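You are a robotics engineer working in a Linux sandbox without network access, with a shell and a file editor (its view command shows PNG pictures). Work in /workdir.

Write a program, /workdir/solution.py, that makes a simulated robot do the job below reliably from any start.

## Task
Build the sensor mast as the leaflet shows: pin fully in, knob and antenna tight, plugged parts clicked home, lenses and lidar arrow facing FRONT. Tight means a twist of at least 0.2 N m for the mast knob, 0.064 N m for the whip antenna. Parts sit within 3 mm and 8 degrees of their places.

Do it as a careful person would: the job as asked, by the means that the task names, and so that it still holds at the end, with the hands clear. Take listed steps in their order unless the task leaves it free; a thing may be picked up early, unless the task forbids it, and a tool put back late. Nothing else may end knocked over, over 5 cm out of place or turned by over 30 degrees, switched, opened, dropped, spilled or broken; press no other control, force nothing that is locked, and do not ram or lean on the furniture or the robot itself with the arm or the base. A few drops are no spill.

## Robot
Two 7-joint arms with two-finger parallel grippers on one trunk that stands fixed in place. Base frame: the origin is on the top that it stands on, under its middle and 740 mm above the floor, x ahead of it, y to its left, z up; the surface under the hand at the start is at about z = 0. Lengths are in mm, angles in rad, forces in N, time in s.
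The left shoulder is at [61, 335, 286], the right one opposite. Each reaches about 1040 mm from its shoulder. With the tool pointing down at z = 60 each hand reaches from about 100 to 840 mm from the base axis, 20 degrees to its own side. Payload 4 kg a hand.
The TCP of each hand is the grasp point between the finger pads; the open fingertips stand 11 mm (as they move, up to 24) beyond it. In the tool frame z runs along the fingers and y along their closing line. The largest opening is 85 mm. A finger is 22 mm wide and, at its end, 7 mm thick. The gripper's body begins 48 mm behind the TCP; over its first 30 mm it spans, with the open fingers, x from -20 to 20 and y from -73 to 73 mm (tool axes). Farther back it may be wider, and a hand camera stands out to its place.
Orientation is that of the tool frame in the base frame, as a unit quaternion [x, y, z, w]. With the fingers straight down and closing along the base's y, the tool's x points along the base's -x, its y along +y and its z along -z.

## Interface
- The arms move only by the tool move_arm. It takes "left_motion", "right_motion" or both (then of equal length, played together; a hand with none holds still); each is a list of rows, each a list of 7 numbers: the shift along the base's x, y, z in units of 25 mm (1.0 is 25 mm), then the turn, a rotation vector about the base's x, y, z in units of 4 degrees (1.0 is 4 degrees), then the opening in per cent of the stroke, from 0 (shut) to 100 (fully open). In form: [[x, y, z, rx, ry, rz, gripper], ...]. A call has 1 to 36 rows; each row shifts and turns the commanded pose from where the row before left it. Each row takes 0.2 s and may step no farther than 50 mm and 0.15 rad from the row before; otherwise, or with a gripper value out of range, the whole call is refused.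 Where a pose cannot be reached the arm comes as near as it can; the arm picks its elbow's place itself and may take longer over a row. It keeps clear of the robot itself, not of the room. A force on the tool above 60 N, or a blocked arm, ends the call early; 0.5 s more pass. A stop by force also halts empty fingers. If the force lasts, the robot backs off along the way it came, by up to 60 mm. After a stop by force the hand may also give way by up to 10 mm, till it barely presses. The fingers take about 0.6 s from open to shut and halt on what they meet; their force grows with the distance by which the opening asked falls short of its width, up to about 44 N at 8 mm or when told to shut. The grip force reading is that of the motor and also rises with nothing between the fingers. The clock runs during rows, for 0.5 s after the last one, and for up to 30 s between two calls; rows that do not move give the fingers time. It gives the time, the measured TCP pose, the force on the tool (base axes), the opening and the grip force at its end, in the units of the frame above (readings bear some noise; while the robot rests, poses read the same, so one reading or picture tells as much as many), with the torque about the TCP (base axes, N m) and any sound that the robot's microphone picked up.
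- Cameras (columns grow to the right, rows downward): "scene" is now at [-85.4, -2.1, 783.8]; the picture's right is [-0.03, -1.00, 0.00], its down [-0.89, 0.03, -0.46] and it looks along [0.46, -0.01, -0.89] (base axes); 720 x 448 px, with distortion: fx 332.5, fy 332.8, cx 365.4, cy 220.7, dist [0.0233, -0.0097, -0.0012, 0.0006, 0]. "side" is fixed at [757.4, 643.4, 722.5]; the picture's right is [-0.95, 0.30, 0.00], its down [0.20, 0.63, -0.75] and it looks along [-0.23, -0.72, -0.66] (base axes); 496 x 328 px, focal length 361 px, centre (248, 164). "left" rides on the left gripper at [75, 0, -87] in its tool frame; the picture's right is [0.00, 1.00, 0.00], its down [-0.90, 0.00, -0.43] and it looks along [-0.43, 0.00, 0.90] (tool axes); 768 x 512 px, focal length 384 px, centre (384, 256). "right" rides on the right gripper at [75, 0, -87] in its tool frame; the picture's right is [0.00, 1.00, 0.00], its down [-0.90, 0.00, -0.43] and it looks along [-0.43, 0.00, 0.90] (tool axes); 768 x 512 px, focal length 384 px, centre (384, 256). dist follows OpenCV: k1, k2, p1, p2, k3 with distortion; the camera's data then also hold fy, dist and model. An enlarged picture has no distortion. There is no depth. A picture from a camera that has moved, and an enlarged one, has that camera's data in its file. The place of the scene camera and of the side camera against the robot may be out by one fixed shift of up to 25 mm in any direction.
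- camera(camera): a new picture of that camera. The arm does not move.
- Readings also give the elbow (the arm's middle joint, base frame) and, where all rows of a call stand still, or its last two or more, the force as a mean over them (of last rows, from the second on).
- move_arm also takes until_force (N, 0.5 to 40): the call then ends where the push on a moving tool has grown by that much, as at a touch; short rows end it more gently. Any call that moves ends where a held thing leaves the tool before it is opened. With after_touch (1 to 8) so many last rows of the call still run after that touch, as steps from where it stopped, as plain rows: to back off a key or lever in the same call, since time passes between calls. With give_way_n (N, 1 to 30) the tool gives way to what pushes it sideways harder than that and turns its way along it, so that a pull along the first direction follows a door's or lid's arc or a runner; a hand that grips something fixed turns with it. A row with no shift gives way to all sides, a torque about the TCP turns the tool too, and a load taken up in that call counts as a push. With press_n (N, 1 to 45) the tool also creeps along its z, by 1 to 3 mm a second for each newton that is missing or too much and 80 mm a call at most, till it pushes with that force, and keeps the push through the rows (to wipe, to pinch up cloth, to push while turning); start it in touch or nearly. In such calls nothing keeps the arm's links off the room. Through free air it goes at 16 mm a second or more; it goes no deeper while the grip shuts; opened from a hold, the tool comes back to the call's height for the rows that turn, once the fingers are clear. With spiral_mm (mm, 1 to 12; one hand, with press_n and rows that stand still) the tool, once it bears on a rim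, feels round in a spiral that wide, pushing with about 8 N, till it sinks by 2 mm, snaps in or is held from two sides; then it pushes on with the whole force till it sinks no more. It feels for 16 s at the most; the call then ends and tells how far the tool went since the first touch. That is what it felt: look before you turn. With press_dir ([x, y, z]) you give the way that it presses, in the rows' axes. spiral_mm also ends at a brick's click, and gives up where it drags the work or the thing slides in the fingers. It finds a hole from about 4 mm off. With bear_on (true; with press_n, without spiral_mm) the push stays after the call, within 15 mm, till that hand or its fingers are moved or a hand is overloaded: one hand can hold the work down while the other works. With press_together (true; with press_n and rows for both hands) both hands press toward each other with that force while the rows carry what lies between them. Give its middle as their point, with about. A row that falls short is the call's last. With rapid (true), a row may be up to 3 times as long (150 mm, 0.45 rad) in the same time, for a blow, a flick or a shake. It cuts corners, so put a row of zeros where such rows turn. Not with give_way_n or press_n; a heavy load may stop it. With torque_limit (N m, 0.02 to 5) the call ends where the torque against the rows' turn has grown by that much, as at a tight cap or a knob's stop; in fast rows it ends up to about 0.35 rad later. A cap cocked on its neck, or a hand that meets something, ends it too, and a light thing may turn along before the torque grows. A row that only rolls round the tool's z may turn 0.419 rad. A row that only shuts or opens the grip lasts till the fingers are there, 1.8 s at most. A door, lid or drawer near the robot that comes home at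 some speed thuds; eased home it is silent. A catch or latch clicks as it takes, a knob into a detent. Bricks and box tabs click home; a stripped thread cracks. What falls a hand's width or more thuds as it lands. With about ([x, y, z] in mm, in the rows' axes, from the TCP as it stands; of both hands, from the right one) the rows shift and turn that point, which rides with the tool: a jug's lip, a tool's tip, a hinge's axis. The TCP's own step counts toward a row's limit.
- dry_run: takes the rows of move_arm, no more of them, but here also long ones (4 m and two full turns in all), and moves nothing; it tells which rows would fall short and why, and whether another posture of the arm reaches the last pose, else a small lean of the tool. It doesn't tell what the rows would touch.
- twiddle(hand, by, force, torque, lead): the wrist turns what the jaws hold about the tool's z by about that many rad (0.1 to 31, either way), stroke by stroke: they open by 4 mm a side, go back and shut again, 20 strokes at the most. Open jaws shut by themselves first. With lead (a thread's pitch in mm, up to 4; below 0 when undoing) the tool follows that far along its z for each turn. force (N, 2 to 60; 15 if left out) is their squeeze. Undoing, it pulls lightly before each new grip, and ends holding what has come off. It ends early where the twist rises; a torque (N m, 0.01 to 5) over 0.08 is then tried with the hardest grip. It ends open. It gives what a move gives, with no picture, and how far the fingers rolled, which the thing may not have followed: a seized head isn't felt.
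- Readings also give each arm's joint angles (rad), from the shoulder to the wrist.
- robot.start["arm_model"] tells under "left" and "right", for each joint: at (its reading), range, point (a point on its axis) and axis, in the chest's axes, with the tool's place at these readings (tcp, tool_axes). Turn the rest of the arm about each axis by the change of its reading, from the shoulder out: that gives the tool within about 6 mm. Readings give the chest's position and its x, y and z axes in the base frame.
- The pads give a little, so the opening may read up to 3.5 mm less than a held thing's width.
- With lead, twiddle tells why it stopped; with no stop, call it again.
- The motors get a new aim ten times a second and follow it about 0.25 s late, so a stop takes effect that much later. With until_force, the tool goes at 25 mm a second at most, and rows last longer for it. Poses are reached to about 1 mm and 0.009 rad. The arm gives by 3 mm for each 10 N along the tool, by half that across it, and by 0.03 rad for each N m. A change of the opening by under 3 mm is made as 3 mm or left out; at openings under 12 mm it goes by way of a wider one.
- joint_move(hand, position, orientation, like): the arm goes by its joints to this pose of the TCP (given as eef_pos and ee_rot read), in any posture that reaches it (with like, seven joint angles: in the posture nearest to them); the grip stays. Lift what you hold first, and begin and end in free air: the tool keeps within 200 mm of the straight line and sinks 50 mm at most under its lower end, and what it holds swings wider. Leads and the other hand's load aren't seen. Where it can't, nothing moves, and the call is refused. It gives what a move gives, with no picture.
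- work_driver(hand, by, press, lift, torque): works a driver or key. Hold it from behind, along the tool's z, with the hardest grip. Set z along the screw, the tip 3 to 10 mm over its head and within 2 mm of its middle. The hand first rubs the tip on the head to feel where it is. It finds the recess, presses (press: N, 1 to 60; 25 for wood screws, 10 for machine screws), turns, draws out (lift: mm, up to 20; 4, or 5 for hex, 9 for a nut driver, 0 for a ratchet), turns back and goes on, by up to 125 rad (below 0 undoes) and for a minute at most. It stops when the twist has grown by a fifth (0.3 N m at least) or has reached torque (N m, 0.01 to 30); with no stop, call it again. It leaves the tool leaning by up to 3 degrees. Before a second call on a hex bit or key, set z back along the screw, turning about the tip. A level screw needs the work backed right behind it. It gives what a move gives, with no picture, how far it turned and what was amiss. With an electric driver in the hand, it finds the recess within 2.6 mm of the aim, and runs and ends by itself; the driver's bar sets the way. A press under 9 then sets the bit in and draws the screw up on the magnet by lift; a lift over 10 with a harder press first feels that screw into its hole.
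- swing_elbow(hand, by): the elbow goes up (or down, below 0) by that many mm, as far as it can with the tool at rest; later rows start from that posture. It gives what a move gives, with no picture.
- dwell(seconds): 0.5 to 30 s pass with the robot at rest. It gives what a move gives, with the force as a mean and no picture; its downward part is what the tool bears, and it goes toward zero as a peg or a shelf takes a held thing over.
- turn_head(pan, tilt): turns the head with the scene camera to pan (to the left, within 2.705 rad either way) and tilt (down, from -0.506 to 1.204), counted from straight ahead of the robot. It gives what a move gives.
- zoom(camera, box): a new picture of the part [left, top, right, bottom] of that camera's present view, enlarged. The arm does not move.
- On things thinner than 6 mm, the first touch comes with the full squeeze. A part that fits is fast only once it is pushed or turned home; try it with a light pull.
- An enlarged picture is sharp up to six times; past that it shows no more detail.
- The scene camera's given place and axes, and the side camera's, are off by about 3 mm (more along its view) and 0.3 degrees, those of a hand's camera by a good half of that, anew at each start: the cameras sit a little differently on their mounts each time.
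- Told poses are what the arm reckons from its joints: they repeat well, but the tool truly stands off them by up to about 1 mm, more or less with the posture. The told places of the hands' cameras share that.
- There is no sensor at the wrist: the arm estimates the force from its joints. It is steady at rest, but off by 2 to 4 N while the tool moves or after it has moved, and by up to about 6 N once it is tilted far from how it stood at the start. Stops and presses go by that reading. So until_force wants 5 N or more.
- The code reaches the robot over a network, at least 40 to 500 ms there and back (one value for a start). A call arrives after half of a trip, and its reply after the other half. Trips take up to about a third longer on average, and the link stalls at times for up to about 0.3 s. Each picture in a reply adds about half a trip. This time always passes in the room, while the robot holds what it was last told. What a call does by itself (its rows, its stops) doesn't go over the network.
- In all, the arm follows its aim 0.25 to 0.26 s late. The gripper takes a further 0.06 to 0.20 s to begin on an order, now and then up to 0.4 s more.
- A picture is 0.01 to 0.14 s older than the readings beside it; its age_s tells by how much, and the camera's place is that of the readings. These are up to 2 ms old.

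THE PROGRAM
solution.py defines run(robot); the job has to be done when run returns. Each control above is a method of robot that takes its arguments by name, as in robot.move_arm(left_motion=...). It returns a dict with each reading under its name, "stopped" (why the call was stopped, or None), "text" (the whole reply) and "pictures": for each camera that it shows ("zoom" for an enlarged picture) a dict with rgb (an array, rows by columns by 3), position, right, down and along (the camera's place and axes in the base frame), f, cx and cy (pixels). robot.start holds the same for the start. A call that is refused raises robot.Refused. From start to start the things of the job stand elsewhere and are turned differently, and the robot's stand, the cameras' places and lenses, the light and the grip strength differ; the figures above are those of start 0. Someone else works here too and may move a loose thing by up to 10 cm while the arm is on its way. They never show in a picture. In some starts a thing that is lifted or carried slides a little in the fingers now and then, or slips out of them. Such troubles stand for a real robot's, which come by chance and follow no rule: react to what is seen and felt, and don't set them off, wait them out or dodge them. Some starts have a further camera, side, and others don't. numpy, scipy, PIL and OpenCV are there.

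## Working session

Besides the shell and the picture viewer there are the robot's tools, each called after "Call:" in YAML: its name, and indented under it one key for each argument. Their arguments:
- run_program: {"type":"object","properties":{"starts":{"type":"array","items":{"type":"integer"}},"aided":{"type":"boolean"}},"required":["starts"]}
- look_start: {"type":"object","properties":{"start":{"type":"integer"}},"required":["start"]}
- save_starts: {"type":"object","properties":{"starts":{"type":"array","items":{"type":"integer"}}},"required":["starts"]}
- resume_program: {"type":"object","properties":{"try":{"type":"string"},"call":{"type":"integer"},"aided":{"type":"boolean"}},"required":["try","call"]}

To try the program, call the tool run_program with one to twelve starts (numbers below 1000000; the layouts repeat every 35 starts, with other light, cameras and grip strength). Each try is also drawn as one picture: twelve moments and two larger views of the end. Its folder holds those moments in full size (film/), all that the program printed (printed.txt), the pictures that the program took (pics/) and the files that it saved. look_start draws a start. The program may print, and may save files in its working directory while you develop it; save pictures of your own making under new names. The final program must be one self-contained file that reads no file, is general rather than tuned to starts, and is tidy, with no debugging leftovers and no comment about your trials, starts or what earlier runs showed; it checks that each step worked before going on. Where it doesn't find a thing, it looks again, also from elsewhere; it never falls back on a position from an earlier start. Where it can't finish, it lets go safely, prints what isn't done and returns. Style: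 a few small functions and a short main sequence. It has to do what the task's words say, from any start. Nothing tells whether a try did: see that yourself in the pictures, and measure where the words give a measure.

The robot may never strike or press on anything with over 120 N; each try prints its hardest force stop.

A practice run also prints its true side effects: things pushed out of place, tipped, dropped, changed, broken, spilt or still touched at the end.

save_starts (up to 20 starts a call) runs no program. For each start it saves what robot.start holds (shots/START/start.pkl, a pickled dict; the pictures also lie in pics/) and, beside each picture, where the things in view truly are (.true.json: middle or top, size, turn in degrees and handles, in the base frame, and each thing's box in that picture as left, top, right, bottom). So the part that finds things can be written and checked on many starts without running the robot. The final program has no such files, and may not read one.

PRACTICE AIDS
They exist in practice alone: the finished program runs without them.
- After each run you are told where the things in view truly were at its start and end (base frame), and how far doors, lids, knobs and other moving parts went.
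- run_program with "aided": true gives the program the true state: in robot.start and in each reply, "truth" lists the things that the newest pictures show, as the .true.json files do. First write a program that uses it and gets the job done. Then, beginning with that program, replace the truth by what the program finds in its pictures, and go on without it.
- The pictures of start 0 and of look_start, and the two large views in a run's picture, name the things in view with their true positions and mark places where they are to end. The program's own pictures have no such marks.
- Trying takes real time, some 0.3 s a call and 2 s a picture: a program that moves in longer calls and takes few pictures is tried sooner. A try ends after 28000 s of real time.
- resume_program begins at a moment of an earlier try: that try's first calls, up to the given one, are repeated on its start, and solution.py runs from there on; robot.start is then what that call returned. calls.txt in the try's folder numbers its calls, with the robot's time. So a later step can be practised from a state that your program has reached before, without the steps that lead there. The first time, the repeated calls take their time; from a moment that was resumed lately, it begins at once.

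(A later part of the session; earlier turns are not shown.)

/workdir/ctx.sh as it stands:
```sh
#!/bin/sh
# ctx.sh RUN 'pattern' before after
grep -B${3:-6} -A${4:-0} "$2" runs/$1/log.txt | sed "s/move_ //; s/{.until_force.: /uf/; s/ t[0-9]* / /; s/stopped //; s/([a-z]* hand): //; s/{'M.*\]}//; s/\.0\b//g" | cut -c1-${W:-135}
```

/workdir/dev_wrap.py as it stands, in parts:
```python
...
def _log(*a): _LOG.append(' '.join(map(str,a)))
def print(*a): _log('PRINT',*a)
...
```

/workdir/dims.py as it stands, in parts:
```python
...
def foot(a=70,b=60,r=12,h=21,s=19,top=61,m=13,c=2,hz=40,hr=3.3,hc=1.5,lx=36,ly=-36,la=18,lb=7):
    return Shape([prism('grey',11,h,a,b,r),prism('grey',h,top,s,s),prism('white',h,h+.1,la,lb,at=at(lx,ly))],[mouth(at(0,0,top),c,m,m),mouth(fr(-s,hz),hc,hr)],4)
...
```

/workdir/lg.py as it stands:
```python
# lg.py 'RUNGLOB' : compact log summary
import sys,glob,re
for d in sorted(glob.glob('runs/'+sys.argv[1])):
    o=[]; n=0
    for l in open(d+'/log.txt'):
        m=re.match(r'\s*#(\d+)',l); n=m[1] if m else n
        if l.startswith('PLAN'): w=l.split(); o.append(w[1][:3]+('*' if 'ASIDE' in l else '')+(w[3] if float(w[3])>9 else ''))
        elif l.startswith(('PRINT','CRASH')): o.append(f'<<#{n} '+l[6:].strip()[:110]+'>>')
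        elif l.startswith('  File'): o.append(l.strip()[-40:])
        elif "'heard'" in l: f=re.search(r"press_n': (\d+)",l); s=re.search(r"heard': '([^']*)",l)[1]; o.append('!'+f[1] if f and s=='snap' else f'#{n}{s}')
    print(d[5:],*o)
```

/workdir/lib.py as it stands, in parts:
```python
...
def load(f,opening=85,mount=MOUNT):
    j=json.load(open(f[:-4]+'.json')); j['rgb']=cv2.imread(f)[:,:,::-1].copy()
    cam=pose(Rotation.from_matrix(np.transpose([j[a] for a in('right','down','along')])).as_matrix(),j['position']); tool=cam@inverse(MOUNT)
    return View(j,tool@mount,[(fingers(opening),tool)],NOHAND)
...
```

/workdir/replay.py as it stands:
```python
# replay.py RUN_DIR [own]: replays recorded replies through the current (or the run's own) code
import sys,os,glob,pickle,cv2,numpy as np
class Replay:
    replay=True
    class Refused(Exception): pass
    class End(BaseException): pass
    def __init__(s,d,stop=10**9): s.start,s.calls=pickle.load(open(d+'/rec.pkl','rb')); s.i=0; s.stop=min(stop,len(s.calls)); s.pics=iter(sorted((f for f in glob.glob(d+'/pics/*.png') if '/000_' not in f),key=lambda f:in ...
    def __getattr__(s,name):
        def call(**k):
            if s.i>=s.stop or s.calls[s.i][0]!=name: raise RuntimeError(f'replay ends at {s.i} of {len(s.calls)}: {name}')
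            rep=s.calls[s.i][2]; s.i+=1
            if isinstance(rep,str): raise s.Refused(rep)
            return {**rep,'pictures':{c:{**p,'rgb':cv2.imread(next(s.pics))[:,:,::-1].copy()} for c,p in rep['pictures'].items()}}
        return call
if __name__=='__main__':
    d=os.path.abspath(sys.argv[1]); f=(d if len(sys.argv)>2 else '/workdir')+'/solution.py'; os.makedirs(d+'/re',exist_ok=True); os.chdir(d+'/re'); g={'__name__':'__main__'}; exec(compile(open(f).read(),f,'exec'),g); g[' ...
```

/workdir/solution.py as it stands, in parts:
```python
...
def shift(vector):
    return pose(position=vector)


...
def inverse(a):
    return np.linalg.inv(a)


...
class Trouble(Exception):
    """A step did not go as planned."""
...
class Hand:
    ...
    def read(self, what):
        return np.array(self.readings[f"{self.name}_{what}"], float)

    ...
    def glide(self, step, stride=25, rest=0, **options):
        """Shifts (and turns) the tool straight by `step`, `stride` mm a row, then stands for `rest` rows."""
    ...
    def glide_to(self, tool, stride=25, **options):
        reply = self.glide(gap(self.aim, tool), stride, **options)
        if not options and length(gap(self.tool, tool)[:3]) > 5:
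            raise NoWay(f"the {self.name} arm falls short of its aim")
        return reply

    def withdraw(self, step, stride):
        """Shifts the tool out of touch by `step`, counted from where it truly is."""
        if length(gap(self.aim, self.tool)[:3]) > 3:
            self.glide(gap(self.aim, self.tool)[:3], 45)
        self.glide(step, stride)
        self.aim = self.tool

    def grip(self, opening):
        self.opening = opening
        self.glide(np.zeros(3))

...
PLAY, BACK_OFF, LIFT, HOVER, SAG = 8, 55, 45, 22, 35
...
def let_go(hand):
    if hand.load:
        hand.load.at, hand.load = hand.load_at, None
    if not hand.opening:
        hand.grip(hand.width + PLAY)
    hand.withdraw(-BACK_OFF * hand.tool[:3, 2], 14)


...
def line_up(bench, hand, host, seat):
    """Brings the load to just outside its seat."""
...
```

Call:
run_program:
  starts: [164,156,199,141,142,140,129,169,170,171,172,173]
  aided: true

```text
start 164: the program ran to its end; ended at 1110 s after 417 calls; force stops 0; side effects: none; picture: runs/036_start164/film.png
truly, at the start (base frame, mm): square mast middle [595.0, -135.0, 66.0], turned 90.0 degrees; lock pin middle [591.0, 120.0, 28.0], turned 90.0 degrees; sensor deck middle [417.0, -238.0, 30.0], turned 90.0 degrees; mast lidar middle [391.0, 198.0, 36.0], turned -116.0 degrees; mast knob middle [530.0, -135.0, 23.0], turned 90.0 degrees; whip antenna middle [505.0, 290.0, 47.0], turned 90.0 degrees; mast camera middle [524.0, -382.0, 21.0], turned 155.0 degrees; mast camera middle [634.0, 253.0, 26.0], turned 144.0 degrees; head lamp middle [547.0, -275.0, 22.0], turned -138.0 degrees; head lamp middle [315.0, 294.0, 18.0], turned -176.0 degrees; position receiver middle [437.0, 383.0, 14.0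], turned -54.0 degrees; status beacon middle [550.0, 253.0, 22.0], turned 176.0 degrees; mast foot middle [495.0, 0.0, 36.0], turned 90.0 degrees; mast kit board middle [500.0, 0.0, 15.0], turned 90.0 degrees; mast leaflet middle [183.0, 25.0, 133.0], turned 97.0 degrees; duster middle [356.0, -489.0, 17.0], its own corners [[328.0, -522.0, 1.0], [293.0, -399.0, 4.0], [322.0, -399.0, 1.0], [461.0, -533.0, 2.0]], 33% lying open
truly, at the end (base frame, mm): square mast middle [495.0, 0.0, 81.0], turned 90.0 degrees; lock pin middle [503.0, 0.0, 42.0], turned 89.0 degrees; sensor deck middle [481.0, 0.0, 111.0], turned 90.0 degrees; mast lidar middle [448.0, 0.0, 131.0], turned 90.0 degrees; mast knob middle [495.0, 0.0, 138.0], turned 80.0 degrees; whip antenna middle [441.0, 88.0, 153.0], turned 90.0 degrees; mast camera middle [528.0, -82.0, 127.0], turned 90.0 degrees; mast camera middle [528.0, 82.0, 127.0], turned 90.0 degrees; head lamp middle [526.0, 40.0, 124.0], turned 90.0 degrees; head lamp middle [526.0, -40.0, 124.0], turned 90.0 degrees; position receiver middle [453.0, -74.0, 119.0], turned -91.0 degrees; status beacon middle [465.0, 52.0, 130.0], turned 30.0 degrees; duster middle [356.0, -489.0, 17.0], its own corners [[328.0, -522.0, 1.0], [293.0, -399.0, 4.0], [322.0, -399.0, 1.0], [461.0, -533.0, 2.0]], 33% lying open

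start 156: the program ran to its end; ended at 1488 s after 527 calls; force stops 0; side effects: none; picture: runs/036_start156/film.png
truly, at the start (base frame, mm): square mast middle [635.0, 295.0, 66.0], turned -180.0 degrees; lock pin middle [380.0, 291.0, 28.0], turned 180.0 degrees; sensor deck middle [738.0, 117.0, 30.0], turned -180.0 degrees; mast lidar middle [325.0, 115.0, 38.0], turned 180.0 degrees; mast knob middle [635.0, 230.0, 23.0], turned -180.0 degrees; whip antenna middle [210.0, 205.0, 47.0], turned -180.0 degrees; mast camera middle [897.0, 277.0, 21.0], turned 16.0 degrees; mast camera middle [147.0, 257.0, 32.0], turned 144.0 degrees; head lamp middle [808.0, 260.0, 22.0], turned 68.0 degrees; head lamp middle [206.0, 144.0, 22.0], turned 140.0 degrees; position receiver middle [186.0, 75.0, 24.0], turned -3.0 degrees; status beacon middle [142.0, 172.0, 22.0], turned -66.0 degrees; mast leaflet middle [563.0, -102.0, 133.0], turned 175.0 degrees; mast foot middle [500.0, 195.0, 36.0], turned 180.0 degrees; mast kit board middle [500.0, 200.0, 15.0], turned 180.0 degrees
truly, at the end (base frame, mm): square mast middle [500.0, 195.0, 81.0], turned 180.0 degrees; lock pin middle [500.0, 203.0, 42.0], turned 180.0 degrees; sensor deck middle [500.0, 181.0, 111.0], turned 179.0 degrees; mast lidar middle [499.0, 148.0, 131.0], turned 179.0 degrees; mast knob middle [500.0, 195.0, 138.0], turned 157.0 degrees; whip antenna middle [411.0, 142.0, 153.0], turned 177.0 degrees; mast camera middle [419.0, 230.0, 127.0], turned 178.0 degrees; mast camera middle [583.0, 226.0, 127.0], turned 179.0 degrees; head lamp middle [541.0, 225.0, 124.0], turned 179.0 degrees; head lamp middle [461.0, 227.0, 124.0], turned 178.0 degrees; position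 receiver middle [573.0, 151.0, 119.0], turned -1.0 degrees; status beacon middle [448.0, 166.0, 130.0], turned 124.0 degrees

start 199: the program ran to its end; ended at 1172 s after 437 calls; force stops 0; side effects: none; picture: runs/036_start199/film.png
truly, at the start (base frame, mm): square mast middle [595.0, -135.0, 66.0], turned 90.0 degrees; lock pin middle [591.0, 120.0, 28.0], turned 90.0 degrees; sensor deck middle [417.0, -238.0, 30.0], turned 90.0 degrees; mast lidar middle [391.0, 198.0, 36.0], turned -116.0 degrees; mast knob middle [530.0, -135.0, 23.0], turned 90.0 degrees; whip antenna middle [505.0, 290.0, 47.0], turned 90.0 degrees; mast camera middle [524.0, -382.0, 21.0], turned 155.0 degrees; mast camera middle [634.0, 253.0, 26.0], turned 144.0 degrees; head lamp middle [547.0, -275.0, 22.0], turned -138.0 degrees; head lamp middle [315.0, 294.0, 18.0], turned -176.0 degrees; position receiver middle [437.0, 383.0, 14.0], turned -54.0 degrees; status beacon middle [550.0, 253.0, 22.0], turned 176.0 degrees; mast foot middle [495.0, 0.0, 36.0], turned 90.0 degrees; mast kit board middle [500.0, 0.0, 15.0], turned 90.0 degrees; mast leaflet middle [183.0, 25.0, 133.0], turned 97.0 degrees; duster middle [356.0, -489.0, 17.0], its own corners [[328.0, -522.0, 1.0], [293.0, -399.0, 4.0], [322.0, -399.0, 1.0], [461.0, -533.0, 2.0]], 33% lying open
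truly, at the end (base frame, mm): square mast middle [495.0, 0.0, 81.0], turned 90.0 degrees; lock pin middle [503.0, 0.0, 42.0], turned 89.0 degrees; sensor deck middle [481.0, 1.0, 111.0], turned 89.0 degrees; mast lidar middle [448.0, 1.0, 131.0], turned 88.0 degrees; mast knob middle [495.0, 0.0, 138.0], turned 82.0 degrees; whip antenna middle [443.0, 89.0, 153.0], turned 43.0 degrees; mast camera middle [527.0, -82.0, 127.0], turned 89.0 degrees; mast camera middle [530.0, 82.0, 127.0], turned 89.0 degrees; head lamp middle [527.0, 40.0, 124.0], turned 89.0 degrees; head lamp middle [526.0, -40.0, 124.0], turned 88.0 degrees; position receiver middle [451.0, -73.0, 119.0], turned -92.0 degrees; status beacon middle [466.0, 53.0, 130.0], turned 25.0 degrees; duster middle [356.0, -489.0, 17.0], its own corners [[328.0, -522.0, 1.0], [293.0, -399.0, 4.0], [322.0, -399.0, 1.0], [461.0, -533.0, 2.0]], 33% lying open

start 141: the program ran to its end; ended at 1217 s after 454 calls; force stops 0; side effects: none; picture: runs/036_start141/film.png
truly, at the start (base frame, mm): square mast middle [695.0, -335.0, 66.0], turned 90.0 degrees; lock pin middle [691.0, -80.0, 28.0], turned 90.0 degrees; sensor deck middle [517.0, -438.0, 30.0], turned 90.0 degrees; mast lidar middle [515.0, -25.0, 38.0], turned 90.0 degrees; mast knob middle [630.0, -335.0, 23.0], turned 90.0 degrees; whip antenna middle [605.0, 90.0, 47.0], turned 90.0 degrees; mast camera middle [638.0, -599.0, 21.0], turned -11.0 degrees; mast camera middle [744.0, 187.0, 21.0], turned -79.0 degrees; head lamp middle [646.0, -524.0, 22.0], turned 113.0 degrees; head lamp middle [646.0, -20.0, 22.0], turned 134.0 degrees; position receiver middle [621.0, 136.0, 24.0], turned 173.0 degrees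; status beacon middle [459.0, 126.0, 22.0], turned 55.0 degrees; duster middle [456.0, -689.0, 17.0], its own corners [[428.0, -722.0, 1.0], [393.0, -599.0, 4.0], [422.0, -599.0, 1.0], [561.0, -733.0, 2.0]], 33% lying open; mast leaflet middle [289.0, -239.0, 133.0], turned 92.0 degrees; mast foot middle [595.0, -200.0, 36.0], turned 90.0 degrees; mast kit board middle [600.0, -200.0, 15.0], turned 90.0 degrees
truly, at the end (base frame, mm): square mast middle [595.0, -200.0, 81.0], turned 89.0 degrees; lock pin middle [603.0, -200.0, 42.0], turned 88.0 degrees; sensor deck middle [581.0, -200.0, 111.0], turned 89.0 degrees; mast lidar middle [548.0, -199.0, 131.0], turned 89.0 degrees; mast knob middle [595.0, -200.0, 138.0], turned 79.0 degrees; whip antenna middle [543.0, -111.0, 153.0], turned 89.0 degrees; mast camera middle [630.0, -118.0, 127.0], turned 89.0 degrees; mast camera middle [627.0, -282.0, 127.0], turned 90.0 degrees; head lamp middle [626.0, -240.0, 124.0], turned 88.0 degrees; head lamp middle [627.0, -160.0, 124.0], turned 89.0 degrees; position receiver middle [552.0, -273.0, 119.0], turned 179.0 degrees; status beacon middle [566.0, -147.0, 130.0], turned 81.0 degrees; duster middle [456.0, -689.0, 17.0], its own corners [[428.0, -722.0, 1.0], [393.0, -599.0, 4.0], [422.0, -599.0, 1.0], [561.0, -733.0, 2.0]], 33% lying open

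start 142: the program ran to its end; ended at 1306 s after 485 calls; force stops 0; side effects: none; picture: runs/036_start142/film.png
truly, at the start (base frame, mm): square mast middle [658.0, -28.0, 66.0], turned 135.0 degrees; lock pin middle [474.0, 149.0, 28.0], turned 135.0 degrees; sensor deck middle [605.0, -227.0, 30.0], turned 135.0 degrees; mast lidar middle [324.0, 27.0, 36.0], turned 172.0 degrees; mast knob middle [612.0, -74.0, 23.0], turned 135.0 degrees; whip antenna middle [293.0, 209.0, 47.0], turned 135.0 degrees; mast camera middle [776.0, -68.0, 32.0], turned -75.0 degrees; mast camera middle [405.0, 112.0, 32.0], turned 150.0 degrees; head lamp middle [821.0, -227.0, 11.0], turned -23.0 degrees; head lamp middle [381.0, 259.0, 22.0], turned -173.0 degrees; position receiver middle [282.0, 111.0, 24.0], turned 124.0 degrees; status beacon middle [146.0, 144.0, 22.0], turned 135.0 degrees; mast leaflet middle [244.0, -175.0, 133.0], turned 132.0 degrees; mast foot middle [491.0, -4.0, 36.0], turned 135.0 degrees; mast kit board middle [495.0, 0.0, 15.0], turned 135.0 degrees
truly, at the end (base frame, mm): square mast middle [491.0, -4.0, 81.0], turned 135.0 degrees; lock pin middle [497.0, 2.0, 42.0], turned 134.0 degrees; sensor deck middle [482.0, -14.0, 111.0], turned 135.0 degrees; mast lidar middle [458.0, -37.0, 131.0], turned 135.0 degrees; mast knob middle [491.0, -4.0, 138.0], turned 140.0 degrees; whip antenna middle [391.0, 21.0, 153.0], turned 104.0 degrees; mast camera middle [573.0, -38.0, 127.0], turned 135.0 degrees; mast camera middle [458.0, 78.0, 127.0], turned 136.0 degrees; head lamp middle [486.0, 47.0, 124.0], turned 134.0 degrees; head lamp middle [542.0, -10.0, 124.0], turned 134.0 degrees; position receiver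 middle [514.0, -86.0, 119.0], turned -135.0 degrees; status beacon middle [434.0, 12.0, 130.0], turned 64.0 degrees

start 140: the program ran to its end; ended at 1353 s after 455 calls; force stops 0; side effects: none; picture: runs/036_start140/film.png
truly, at the start (base frame, mm): square mast middle [595.0, -235.0, 66.0], turned 90.0 degrees; lock pin middle [591.0, 20.0, 28.0], turned 90.0 degrees; sensor deck middle [417.0, -338.0, 30.0], turned 90.0 degrees; mast lidar middle [430.0, 44.0, 36.0], turned 172.0 degrees; mast knob middle [530.0, -235.0, 23.0], turned 90.0 degrees; whip antenna middle [505.0, 190.0, 47.0], turned 90.0 degrees; mast camera middle [626.0, -447.0, 26.0], turned 37.0 degrees; mast camera middle [427.0, 300.0, 20.0], turned 12.0 degrees; head lamp middle [639.0, -376.0, 22.0], turned -129.0 degrees; head lamp middle [595.0, 274.0, 14.0], turned 79.0 degrees; position receiver middle [557.0, 133.0, 24.0], turned 74.0 degrees; status beacon middle [629.0, 159.0, 22.0], turned 144.0 degrees; mast foot middle [495.0, -100.0, 36.0], turned 90.0 degrees; mast kit board middle [500.0, -100.0, 15.0], turned 90.0 degrees; mast leaflet middle [194.0, -12.0, 133.0], turned 100.0 degrees; duster middle [356.0, -589.0, 17.0], its own corners [[328.0, -622.0, 1.0], [293.0, -499.0, 4.0], [322.0, -499.0, 1.0], [461.0, -633.0, 2.0]], 33% lying open
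truly, at the end (base frame, mm): square mast middle [495.0, -100.0, 81.0], turned 90.0 degrees; lock pin middle [503.0, -100.0, 42.0], turned 88.0 degrees; sensor deck middle [481.0, -101.0, 111.0], turned 90.0 degrees; mast lidar middle [448.0, -101.0, 131.0], turned 90.0 degrees; mast knob middle [495.0, -100.0, 138.0], turned 111.0 degrees; whip antenna middle [441.0, -13.0, 153.0], turned 77.0 degrees; mast camera middle [528.0, -183.0, 127.0], turned 90.0 degrees; mast camera middle [529.0, -19.0, 127.0], turned 90.0 degrees; head lamp middle [526.0, -141.0, 124.0], turned 89.0 degrees; head lamp middle [526.0, -61.0, 124.0], turned 92.0 degrees; position receiver middle [453.0, -175.0, 119.0], turned 0.0 degrees; status beacon middle [465.0, -49.0, 130.0], turned 35.0 degrees; duster middle [356.0, -589.0, 17.0], its own corners [[328.0, -622.0, 1.0], [293.0, -499.0, 4.0], [322.0, -499.0, 1.0], [461.0, -633.0, 2.0]], 33% lying open

start 129: the program ran to its end; ended at 1316 s after 454 calls; force stops 0; side effects: none; picture: runs/036_start129/film.png
truly, at the start (base frame, mm): square mast middle [595.0, -135.0, 66.0], turned 90.0 degrees; lock pin middle [591.0, 120.0, 28.0], turned 90.0 degrees; sensor deck middle [417.0, -238.0, 30.0], turned 90.0 degrees; mast lidar middle [391.0, 198.0, 36.0], turned -116.0 degrees; mast knob middle [530.0, -135.0, 23.0], turned 90.0 degrees; whip antenna middle [505.0, 290.0, 47.0], turned 90.0 degrees; mast camera middle [524.0, -382.0, 21.0], turned 155.0 degrees; mast camera middle [634.0, 253.0, 26.0], turned 144.0 degrees; head lamp middle [547.0, -275.0, 22.0], turned -138.0 degrees; head lamp middle [315.0, 294.0, 18.0], turned -176.0 degrees; position receiver middle [437.0, 383.0,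 14.0], turned -54.0 degrees; status beacon middle [550.0, 253.0, 22.0], turned 176.0 degrees; mast foot middle [495.0, 0.0, 36.0], turned 90.0 degrees; mast kit board middle [500.0, 0.0, 15.0], turned 90.0 degrees; mast leaflet middle [183.0, 25.0, 133.0], turned 97.0 degrees; duster middle [356.0, -489.0, 17.0], its own corners [[328.0, -522.0, 1.0], [293.0, -399.0, 4.0], [322.0, -399.0, 1.0], [461.0, -533.0, 2.0]], 33% lying open
truly, at the end (base frame, mm): square mast middle [495.0, 0.0, 81.0], turned 90.0 degrees; lock pin middle [503.0, 0.0, 42.0], turned 89.0 degrees; sensor deck middle [481.0, 0.0, 111.0], turned 90.0 degrees; mast lidar middle [447.0, 1.0, 131.0], turned 89.0 degrees; mast knob middle [495.0, 0.0, 138.0], turned 94.0 degrees; whip antenna middle [441.0, 88.0, 153.0], turned 76.0 degrees; mast camera middle [528.0, -82.0, 127.0], turned 90.0 degrees; mast camera middle [529.0, 82.0, 127.0], turned 91.0 degrees; head lamp middle [526.0, 40.0, 124.0], turned 90.0 degrees; head lamp middle [526.0, -40.0, 124.0], turned 90.0 degrees; position receiver middle [452.0, -74.0, 119.0], turned -90.0 degrees; status beacon middle [465.0, 52.0, 130.0], turned -16.0 degrees; duster middle [356.0, -489.0, 17.0], its own corners [[328.0, -522.0, 1.0], [293.0, -399.0, 4.0], [322.0, -399.0, 1.0], [461.0, -533.0, 2.0]], 33% lying open

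start 169: the program ran to its end; ended at 1253 s after 466 calls; force stops 0; side effects: none; picture: runs/036_start169/film.png
truly, at the start (base frame, mm): square mast middle [658.0, -28.0, 66.0], turned 135.0 degrees; lock pin middle [474.0, 149.0, 28.0], turned 135.0 degrees; sensor deck middle [605.0, -227.0, 30.0], turned 135.0 degrees; mast lidar middle [311.0, 64.0, 38.0], turned 135.0 degrees; mast knob middle [612.0, -74.0, 23.0], turned 135.0 degrees; whip antenna middle [293.0, 209.0, 47.0], turned 135.0 degrees; mast camera middle [737.0, -135.0, 32.0], turned -115.0 degrees; mast camera middle [374.0, 332.0, 32.0], turned 112.0 degrees; head lamp middle [838.0, -199.0, 11.0], turned 76.0 degrees; head lamp middle [198.0, 196.0, 22.0], turned 131.0 degrees; position receiver middle [238.0, 95.0, 24.0], turned -46.0 degrees; status beacon middle [508.0, 211.0, 22.0], turned 108.0 degrees; mast leaflet middle [262.0, -215.0, 133.0], turned 145.0 degrees; mast foot middle [491.0, -4.0, 36.0], turned 135.0 degrees; mast kit board middle [495.0, 0.0, 15.0], turned 135.0 degrees
truly, at the end (base frame, mm): square mast middle [491.0, -4.0, 81.0], turned 135.0 degrees; lock pin middle [497.0, 2.0, 42.0], turned 134.0 degrees; sensor deck middle [481.0, -13.0, 111.0], turned 134.0 degrees; mast lidar middle [458.0, -37.0, 131.0], turned 134.0 degrees; mast knob middle [491.0, -4.0, 138.0], turned 126.0 degrees; whip antenna middle [391.0, 21.0, 153.0], turned 104.0 degrees; mast camera middle [572.0, -39.0, 127.0], turned 136.0 degrees; mast camera middle [458.0, 78.0, 127.0], turned 135.0 degrees; head lamp middle [542.0, -10.0, 124.0], turned 134.0 degrees; head lamp middle [486.0, 47.0, 124.0], turned 134.0 degrees; position receiver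 middle [513.0, -86.0, 119.0], turned -46.0 degrees; status beacon middle [433.0, 12.0, 130.0], turned 87.0 degrees

start 170: the program ran to its end; ended at 1317 s after 497 calls; force stops 0; side effects: none; picture: runs/036_start170/film.png
truly, at the start (base frame, mm): square mast middle [635.0, 295.0, 66.0], turned -180.0 degrees; lock pin middle [380.0, 291.0, 28.0], turned -180.0 degrees; sensor deck middle [738.0, 117.0, 30.0], turned -180.0 degrees; mast lidar middle [325.0, 115.0, 38.0], turned -180.0 degrees; mast knob middle [635.0, 230.0, 23.0], turned -180.0 degrees; whip antenna middle [210.0, 205.0, 47.0], turned -180.0 degrees; mast camera middle [767.0, 305.0, 32.0], turned 90.0 degrees; mast camera middle [58.0, 233.0, 21.0], turned -65.0 degrees; head lamp middle [748.0, 359.0, 22.0], turned 78.0 degrees; head lamp middle [197.0, 388.0, 13.0], turned 93.0 degrees; position receiver middle [267.0, 219.0, 24.0], turned 78.0 degrees; status beacon middle [179.0, 160.0, 22.0], turned -66.0 degrees; mast leaflet middle [419.0, -105.0, 133.0], turned -172.0 degrees; mast foot middle [500.0, 195.0, 36.0], turned -180.0 degrees; mast kit board middle [500.0, 200.0, 15.0], turned -180.0 degrees
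truly, at the end (base frame, mm): square mast middle [500.0, 195.0, 81.0], turned 180.0 degrees; lock pin middle [500.0, 203.0, 42.0], turned 179.0 degrees; sensor deck middle [500.0, 181.0, 111.0], turned 180.0 degrees; mast lidar middle [500.0, 147.0, 131.0], turned 180.0 degrees; mast knob middle [500.0, 195.0, 138.0], turned 140.0 degrees; whip antenna middle [412.0, 141.0, 153.0], turned 138.0 degrees; mast camera middle [418.0, 229.0, 127.0], turned 180.0 degrees; mast camera middle [582.0, 228.0, 127.0], turned 180.0 degrees; head lamp middle [540.0, 226.0, 124.0], turned 179.0 degrees; head lamp middle [460.0, 227.0, 124.0], turned 179.0 degrees; position receiver middle [574.0, 152.0, 119.0], turned 180.0 degrees; status beacon middle [448.0, 165.0, 130.0], turned 127.0 degrees

start 171: the program ran to its end; ended at 1280 s after 469 calls; force stops 0; side effects: none; picture: runs/036_start171/film.png
truly, at the start (base frame, mm): square mast middle [658.0, -28.0, 66.0], turned 135.0 degrees; lock pin middle [474.0, 149.0, 28.0], turned 135.0 degrees; sensor deck middle [605.0, -227.0, 30.0], turned 135.0 degrees; mast lidar middle [311.0, 64.0, 38.0], turned 135.0 degrees; mast knob middle [610.0, -97.0, 23.0], turned 138.0 degrees; whip antenna middle [293.0, 209.0, 47.0], turned 135.0 degrees; mast camera middle [736.0, -118.0, 32.0], turned -133.0 degrees; mast camera middle [347.0, 232.0, 32.0], turned 7.0 degrees; head lamp middle [848.0, -185.0, 13.0], turned -48.0 degrees; head lamp middle [307.0, 346.0, 11.0], turned -48.0 degrees; position receiver middle [485.0, 258.0, 14.0], turned -78.0 degrees; status beacon middle [269.0, 23.0, 22.0], turned -61.0 degrees; mast leaflet middle [254.0, -196.0, 133.0], turned 127.0 degrees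; mast foot middle [491.0, -4.0, 36.0], turned 135.0 degrees; mast kit board middle [495.0, 0.0, 15.0], turned 135.0 degrees
truly, at the end (base frame, mm): square mast middle [491.0, -4.0, 81.0], turned 134.0 degrees; lock pin middle [497.0, 1.0, 42.0], turned 134.0 degrees; sensor deck middle [481.0, -13.0, 111.0], turned 134.0 degrees; mast lidar middle [457.0, -37.0, 131.0], turned 134.0 degrees; mast knob middle [491.0, -4.0, 138.0], turned 139.0 degrees; whip antenna middle [391.0, 22.0, 153.0], turned 107.0 degrees; mast camera middle [572.0, -39.0, 127.0], turned 134.0 degrees; mast camera middle [458.0, 78.0, 127.0], turned 135.0 degrees; head lamp middle [542.0, -10.0, 124.0], turned 133.0 degrees; head lamp middle [486.0, 47.0, 124.0], turned 135.0 degrees; position receiver middle [513.0, -86.0, 119.0], turned -135.0 degrees; status beacon middle [433.0, 13.0, 130.0], turned 55.0 degrees

start 172: the program ran to its end; ended at 1246 s after 485 calls; force stops 0; side effects: none; picture: runs/036_start172/film.png
truly, at the start (base frame, mm): square mast middle [658.0, -28.0, 66.0], turned 135.0 degrees; lock pin middle [474.0, 149.0, 28.0], turned 135.0 degrees; sensor deck middle [605.0, -227.0, 30.0], turned 135.0 degrees; mast lidar middle [311.0, 64.0, 38.0], turned 135.0 degrees; mast knob middle [599.0, -87.0, 23.0], turned -156.0 degrees; whip antenna middle [293.0, 209.0, 47.0], turned 135.0 degrees; mast camera middle [785.0, -187.0, 32.0], turned 151.0 degrees; mast camera middle [355.0, 309.0, 33.0], turned 26.0 degrees; head lamp middle [697.0, -127.0, 22.0], turned -56.0 degrees; head lamp middle [278.0, 281.0, 22.0], turned 122.0 degrees; position receiver middle [446.0, 189.0, 24.0], turned 120.0 degrees; status beacon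 middle [354.0, 115.0, 22.0], turned -41.0 degrees; mast leaflet middle [311.0, -241.0, 133.0], turned 139.0 degrees; mast foot middle [491.0, -4.0, 36.0], turned 135.0 degrees; mast kit board middle [495.0, 0.0, 15.0], turned 135.0 degrees
truly, at the end (base frame, mm): square mast middle [491.0, -4.0, 81.0], turned 135.0 degrees; lock pin middle [497.0, 2.0, 42.0], turned 133.0 degrees; sensor deck middle [481.0, -14.0, 111.0], turned 135.0 degrees; mast lidar middle [457.0, -37.0, 131.0], turned 134.0 degrees; mast knob middle [491.0, -4.0, 138.0], turned -160.0 degrees; whip antenna middle [391.0, 21.0, 153.0], turned 95.0 degrees; mast camera middle [573.0, -39.0, 127.0], turned 135.0 degrees; mast camera middle [458.0, 78.0, 127.0], turned 135.0 degrees; head lamp middle [542.0, -10.0, 124.0], turned 134.0 degrees; head lamp middle [486.0, 47.0, 124.0], turned 134.0 degrees; position receiver middle [513.0, -86.0, 119.0], turned 134.0 degrees; status beacon middle [433.0, 12.0, 130.0], turned 93.0 degrees

start 173: the program ran to its end; ended at 1329 s after 501 calls; force stops 0; side effects: none; picture: runs/036_start173/film.png
truly, at the start (base frame, mm): square mast middle [587.0, -28.0, 66.0], turned 135.0 degrees; lock pin middle [403.0, 149.0, 28.0], turned 135.0 degrees; sensor deck middle [574.0, -199.0, 28.0], turned -137.0 degrees; mast lidar middle [240.0, 64.0, 38.0], turned 135.0 degrees; mast knob middle [541.0, -74.0, 23.0], turned 135.0 degrees; whip antenna middle [223.0, 209.0, 47.0], turned 135.0 degrees; mast camera middle [769.0, -243.0, 18.0], turned 55.0 degrees; mast camera middle [112.0, 139.0, 32.0], turned -19.0 degrees; head lamp middle [671.0, -67.0, 22.0], turned -122.0 degrees; head lamp middle [301.0,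 278.0, 22.0], turned 117.0 degrees; position receiver middle [238.0, 370.0, 13.0], turned 138.0 degrees; status beacon middle [142.0, 94.0, 22.0], turned -158.0 degrees; mast foot middle [421.0, -4.0, 36.0], turned 135.0 degrees; mast leaflet middle [211.0, -194.0, 133.0], turned 135.0 degrees; mast kit board middle [424.0, 0.0, 15.0], turned 135.0 degrees
truly, at the end (base frame, mm): square mast middle [421.0, -4.0, 81.0], turned 135.0 degrees; lock pin middle [426.0, 2.0, 42.0], turned 135.0 degrees; sensor deck middle [411.0, -14.0, 111.0], turned 135.0 degrees; mast lidar middle [387.0, -37.0, 131.0], turned 135.0 degrees; mast knob middle [421.0, -4.0, 138.0], turned 113.0 degrees; whip antenna middle [320.0, 21.0, 153.0], turned 137.0 degrees; mast camera middle [387.0, 78.0, 127.0], turned 135.0 degrees; mast camera middle [502.0, -39.0, 127.0], turned 134.0 degrees; head lamp middle [471.0, -10.0, 124.0], turned 135.0 degrees; head lamp middle [415.0, 47.0, 124.0], turned 136.0 degrees; position receiver middle [443.0, -86.0, 119.0], turned 135.0 degrees; status beacon middle [363.0, 12.0, 130.0], turned -72.0 degrees
```

```bash
cd /workdir && python lg.py 'runs/036_start*' | cut -c1-260; grep -h "PRINT\|CRASH" runs/036_start*/log.txt | sort | uniq -c; OMP_NUM_THREADS=1 python t43.py '036_start*'; W=140 ./ctx.sh 036_start199 'PLAN deck' 3 26
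```

```text
     12 PRINT The sensor mast is built.
      2 PRINT beacon: it slipped out of the fingers
      1 PRINT camera: it no longer lies where it was
      1 PRINT deck: it slipped out of the fingers
      1 PRINT deck: the fingers met something on their way to it
036_start129
036_start140
036_start141
036_start142
036_start156
036_start164
036_start169
036_start170
036_start171 | lamp tilt26 sparse1.6 dense1.3 drift2.7
036_start172
036_start173
036_start199
  #77 r joint   p [475.2 -162.5 219.9] F [1 0 -0] w 33.1  
   fit30 settle deck m0.79 n1142 d [0 -0 0.1] [0 0 0] mid [416.3 -237.4 29.6] tilt [0]
   fit32 inspect deck m0.79 n1 d [-1.2 -0.2 0.5] [-0.1 0.1 0.1] mid [416.3 -237.4 29.6] tilt [0]
PLAN deck cost 1.3 right  w 32 tilts 0 0 tip [0 0 1] cpu 2.7
  #79 r [0 0 0]  p [475.1 -163 220] F [0 0 -0] w 40.6  
  #80 r joint   p [430.2 -237.5 112] F [0 -0 1] w 40.6  
   fit34 last_look deck m0.82 n368 d [0.2 -0.5 -0.2] [0 -0.1 -0] mid [416.5 -237.8 29.4] tilt [0]
  #82 r [0.1 -0.5 -20.2]  p [429.8 -237.6 91.9] F [0 -1 0] w 40.6  
  #83 r [0.1 0 -35] uf14} p [430.5 -237.6 57] F [1 0 1] w 40.6  
  #84 r [0 0 0]  p [430.2 -237.7 56.6] F [-1 -0 3] w 31.6  
  #85 r [0 0 45] uf20} p [430.1 -237.9 102.4] F [0 1 -3] w 31.6  
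  #86 r joint   p [462.5 -118.6 200.2] F [-0 0 -2] w 31.6  
  #87 r joint   p [494.9 0.6 200.3] F [-0 -1 -2] w 31.6  
  #89 r [-160 0 0]  p [334.8 -0.2 200.6] F [1 -0 -2] w 31.6  
  #91 r [160 0 0]  p [494.4 -0.5 200.1] F [0 -0 -2] w 31.6  
   fit35 sight_host foot m0.83 n514 d [0.6 -0.2 -1.1] [-0 -0.1 0] mid [495.1 -0.1 35.6] tilt [0]
   fit36 sight_load deck m0.72 n252 d [-0 0 -0.1] [0.1 -0.2 -0] mid [480.3 -0.6 172.7] tilt [0]
   fit37 sight_load deck m0.74 n1 d [-0.1 0 0.3] [-0.1 0.2 -0] mid [480.4 -0.7 172.6] tilt [0]
  #93 r [0.4 0 -18.5]  p [495.3 -0.1 181.4] F [0 -0 -1] w 31.6  
  #94 r [-0 0 -46.5] uf9} p [494.9 0.1 137.7] F [-1 -1 4] w 31.6  
  #95 r [0 0 0] {'press_n': 12, 'press_dir': '[-0 -0 -1]'} p [494.9 0.4 137.7] F [-2 -2 11] w 31.6  
  #96 r [0 0 0]  p [494.9 0.3 137.9] F [1 -1 1] w 39.4  
  #97 r [0 -0.1 8.6]  p [495.9 -0 140.5] F [1 -1 1] w 39.4  
  #98 r [0 -0.2 55]  p [495.3 -0.2 195.4] F [0 -0 -0] w 39.4  
   fit38 check_seated deck m0.75 n1 d [0 0.4 0.8] [-0.3 -0 0] mid [480.8 -0 110.1] tilt [0]
  #100 r joint   p [550.8 -121.8 157] F [1 0 -0] w 39.4  
  #102 r joint   p [526.5 -144.4 198.3] F [-0 -1 -1] w 39.4  
  #103 r joint   p [502.3 -167.4 152.8] F [-0 -2 1] w 39.4  
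   fit39 settle knob m0.67 n361 d [0 -0.1 -0] [0 -0 0.5] mid [529.6 -134.7 23.3] tilt [0]
   fit41 inspect knob m0.67 n1 d [-1.1 -0.5 1.5] [0.3 0.5 -7.6] mid [529.6 -134.7 23.3] tilt [0]
```

```bash
cd /workdir && f=$(grep -l "fingers met" runs/036_start*/log.txt); echo $f; r=$(echo $f | cut -d/ -f2); W=150 ./ctx.sh $r 'fingers met' 12 8; grep -h "PLAN deck" $f
cat > dev_drop.py <<'E'


# ---- DEV ONLY: lets go of parts at their seats on purpose, to exercise the recovery code
_enter, _click, _done = enter, click_home, set()
def enter(bench, hand, host, seat):
    part = hand.load; name = part.kind.name
    dice = np.random.default_rng(int(abs(hand.robot.start['pictures']['left']['rgb'].astype(int).sum())) % 100000 + len(name))
    if name in ('mast', 'pin', 'deck', 'lidar', 'lamp', 'beacon') and name not in _done:
        _done.add(name)
        if name == 'deck' or dice.random() < 0.6:
            line_up(bench, hand, host, seat)
            deep = {'mast': 22, 'pin': 22, 'deck': dice.choice([22, 22, 38]), 'lidar': 5.5}.get(name, dice.choice([5.5, 10]))
            hand.glide_to(host.at @ seat @ shift(deep * Z) @ inverse(hand.held), 3, until_force=9)
            _log('PRINT INJECT drop', name, deep)
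            hand.load, part.at = None, None
            hand.grip(hand.width + PLAY)
            let_go(hand)
            raise Trouble('dropped on purpose')
    return _enter(bench, hand, host, seat)
def click_home(bench, hand, part, forces):
    _click(bench, hand, part, forces)
    if part.kind.name == 'receiver' and hand.load and hand.clicked and 'push' not in _done:
        _done.add('push'); _log('PRINT INJECT push')
        hand.withdraw(0 * Z, 5)
        hand.glide(bench.foot.at[:3, 1] * 14, 2)
E
cat src/*.py dev_wrap.py dev_drop.py > solution.py; python -c "compile(open('solution.py').read(),'s','exec')"
```

```text
runs/036_start140/log.txt
   fit29 check_seated pin m0.77 n1 d [-0.1 0 0.8] [0.5 -0.2 -0.1] mid [504.1 -100.3 42.5] tilt [90]
  #68 r joint   p [479.5 -338.3 234.8] F [-1 -0 -1] w 24.8  
  #70 r joint   p [368.5 -283.8 194.5] F [-3 -0 -2] w 24.8  
  #71 r joint   p [360.6 -254.9 218.7] F [-1 -2 -2] w 24.8  
   fit30 settle deck m0.77 n1130 d [-0.1 0 0] [-0 -0 -0] mid [418.1 -338.1 29.8] tilt [0]
   fit32 inspect deck m0.77 n1 d [1.7 1.4 1.7] [0.2 -0.1 0] mid [418.1 -338.1 29.8] tilt [0]
PLAN deck cost 1.2 right  w 32 tilts 0 0 tip [0 0 1] cpu 2.6
  #73 r [0 0 0]  p [360.5 -254.9 218.7] F [-1 -2 -2] w 39.9  
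  #74 r joint   p [432.1 -338.3 112.5] F [-0 1 0] w 39.9  
   fit34 last_look deck m0.79 n362 d [0 -0.3 -0.2] [-0 -0.3 0] mid [418.1 -338.4 29.5] tilt [0]
  #76 r [-0.3 -0.2 -20.3]  p [431.6 -337.9 91.8] F [0 -0 -0] w 39.9  
  #77 r [0.2 -0 -35] uf14} p [432.7 -338.3 66.6] F [-2 0 2] w 39.9 in row 7 touch 
PRINT deck: the fingers met something on their way to it
  #78 r [-0.9 -0.1 55]  p [431 -338.4 121.1] F [-1 -2 -0] w 39.9  
  #79 r joint   p [447.1 -132.1 403.6] F [1 -2 -1] w 39.9  
  #81 r joint   p [433.8 -246 425.6] F [-1 -3 1] w 39.9  
  #83 r joint   p [500.4 -350.8 419.2] F [-0 0 -1] w 39.9  
  #85 r joint   p [379.9 -570.3 429.7] F [0 -1 -1] w 39.9  
  #86 l joint   p [560.8 319.5 406.1] F [-0 -2 -2] w 85  
   fit35 find_leaflet leaflet m0.82 n1 d [2.1 -1.1 0.3] [0 -0 -0.1] mid [196 -12.7 132.1] tilt [0]
   fit37 find_again board m0.88 n1 d [1 -1.5 0.2] [0 0 -0.2] mid [501.1 -101.9 5.7] tilt [0]
PLAN deck cost 1.2 right  w 32 tilts 0 0 tip [0 0 1] cpu 2.6
PLAN deck cost 1.2 right  w 32 tilts 0 0 tip [0 0 1] cpu 2.5
```

```bash
cd /workdir && python - <<'E'
import pickle,numpy as np
from scipy.spatial.transform import Rotation as R
st,calls=pickle.load(open('runs/036_start140/rec.pkl','rb'))
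for i in (76,77):
    n,k,r=calls[i-1]; print(i,n,R.from_quat(r['right_ee_rot']).as_matrix()[:,1].round(2),r['right_joint angles'],r['right_ft_torque'],r['stopped'])
print(calls[76][2]['text'][:900])
print([t for t in calls[74][2]['truth'] if 'deck' in t['name']])
E
n=$(grep -n "PLAN deck" runs/036_start140/log.txt | tail -1 | cut -d: -f1); sed -n "$((n-2)),$((n+8))p" runs/036_start140/log.txt | cut -c1-150; grep -h "fingers met" -B1 runs/0[23]*/log.txt | grep -v "^--" | cut -c1-170 | tail -30
```

```text
76 move_arm [ 1.   -0.    0.01] [-0.503, 0.578, -0.665, 2.049, 0.557, 0.691, 1.047] [0.06, -0.2, 0.02] None
77 move_arm [ 1.   -0.    0.02] [-0.456, 0.621, -0.602, 2.077, 0.62, 0.607, 0.993] [0.08, -0.17, 0.06] stopped in row 7 (right hand): the force on the tool changed by as much as was asked; the commanded pose now lies on the row's line, as far along as the tool got
time: 188.5
left_eef_pos: [379.7, 570.3, 429.9]
left_ee_rot: [0.966, 0.257, 0.0, -0.001]
left_ft_force: [1.6, -1.5, -2.1]
left_ft_torque: [0.1, 0.17, 0.03]
left_grip_width: 85.0
left_finger_force: 0.1
left_joint angles: [-0.627, 0.211, 0.024, 1.225, -0.003, 1.705, 0.131]
left_elbow: [127.9, 386.1, 696.9]
right_eef_pos: [432.7, -338.3, 66.6]
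right_ee_rot: [0.707, 0.707, 0.006, 0.005]
right_ft_force: [-1.8, 0.2, 2.4]
right_ft_torque: [0.08, -0.17, 0.06]
right_grip_width: 39.9
right_finger_force: 0.1
right_joint angles: [-0.456, 0.621, -0.602, 2.077, 0.62, 0.607, 0.993]
right_elbow: [273.9, -442.1, 630.1]
right joints allow a turn about the tool's z of: [5.76, -2.618]
chest position: [-0.0, 0.1, 285.8]
chest axes: [[1.0, 0.0, 0.0], [0.0, 1.0, 0.0], [0.0, 0.0, 1.0]]
head pan, tilt: [-0.192, 0.934]
stopped in row 7 (right hand): the force on the tool changed by as much as was asked; the comma
[{'name': 'sensor deck', 'centre': [417.0, -338.0, 30.0], 'size': [212.0, 120.0, 30.0], 'yaw': 90.0, 'tilt': 0, 'foot_top_z': [15.0, 45.0]}]
   fit41 settle deck m0.79 n1169 d [-0.0 0.0 -0.0] [-0.0 -0.0 -0.1] mid [454.0 -350.0 28.9] tilt [0]
   fit43 inspect deck m0.79 n1 d [-0.0 1.2 0.1] [0.2 0.1 -0.0] mid [454.0 -350.0 28.9] tilt [0]
PLAN deck cost 1.2 right  w 32 tilts 0 0 tip [0 0 1] cpu 2.5
  #93 t237 r move_ [0.0 0.0 0.0]  p [513.0 -273.5 221.5] F [0 -2 0] w 39.9  {'M': [0.27, -2.0, -0.36]}
  #94 t243 r joint   p [468.3 -350.4 111.9] F [-0 -2 -2] w 39.9  
   fit45 last_look deck m0.86 n344 d [-0.1 0.9 0.2] [-0.0 -0.0 0.1] mid [453.9 -349.1 29.1] tilt [0]
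  #96 t245 r move_ [-0.1 1.0 -19.8]  p [467.6 -349.8 92.0] F [-0 -2 -2] w 39.9  
  #97 t247 r move_ [0.0 -0.0 -35.0] {'until_force': 14} p [467.6 -349.7 56.7] F [1 -1 -1] w 39.9  
  #98 t248 r move_ [0.0 0.0 0.0]  p [467.7 -349.7 56.6] F [1 -1 -1] w 31.5  {'M': [1.03, -1.05, -1.04]}
  #99 t251 r move_ [0.0 0.0 45.0] {'until_force': 20} p [468.0 -349.6 101.6] F [-0 -2 -2] w 31.5  
  #100 t253 r joint   p [481.1 -224.6 200.5] F [1 -1 -2] w 31.5  
  #83 t149 r move_ [0.0 -0.0 -35.0] {'until_force': 14} p [535.4 -438.3 65.6] F [3 -1 15] w 41.7  
PRINT deck: the fingers met something on their way to it
  #78 t178 r move_ [0.1 0.0 -35.0] {'until_force': 14} p [431.0 -238.3 67.3] F [-1 -0 3] w 40.0 stopped in row 7 (right hand): touch 
PRINT deck: the fingers met something on their way to it
  #200 t714 l move_ [15.7 8.5 -30.1] {'until_force': 14} p [492.7 198.7 54.9] F [1 2 3] w 30.1 stopped in row 8 (left hand): touch 
PRINT beacon: the fingers met something on their way to it
  #77 t188 r move_ [0.2 -0.0 -35.0] {'until_force': 14} p [432.7 -338.3 66.6] F [-2 0 2] w 39.9 stopped in row 7 (right hand): touch 
PRINT deck: the fingers met something on their way to it
```

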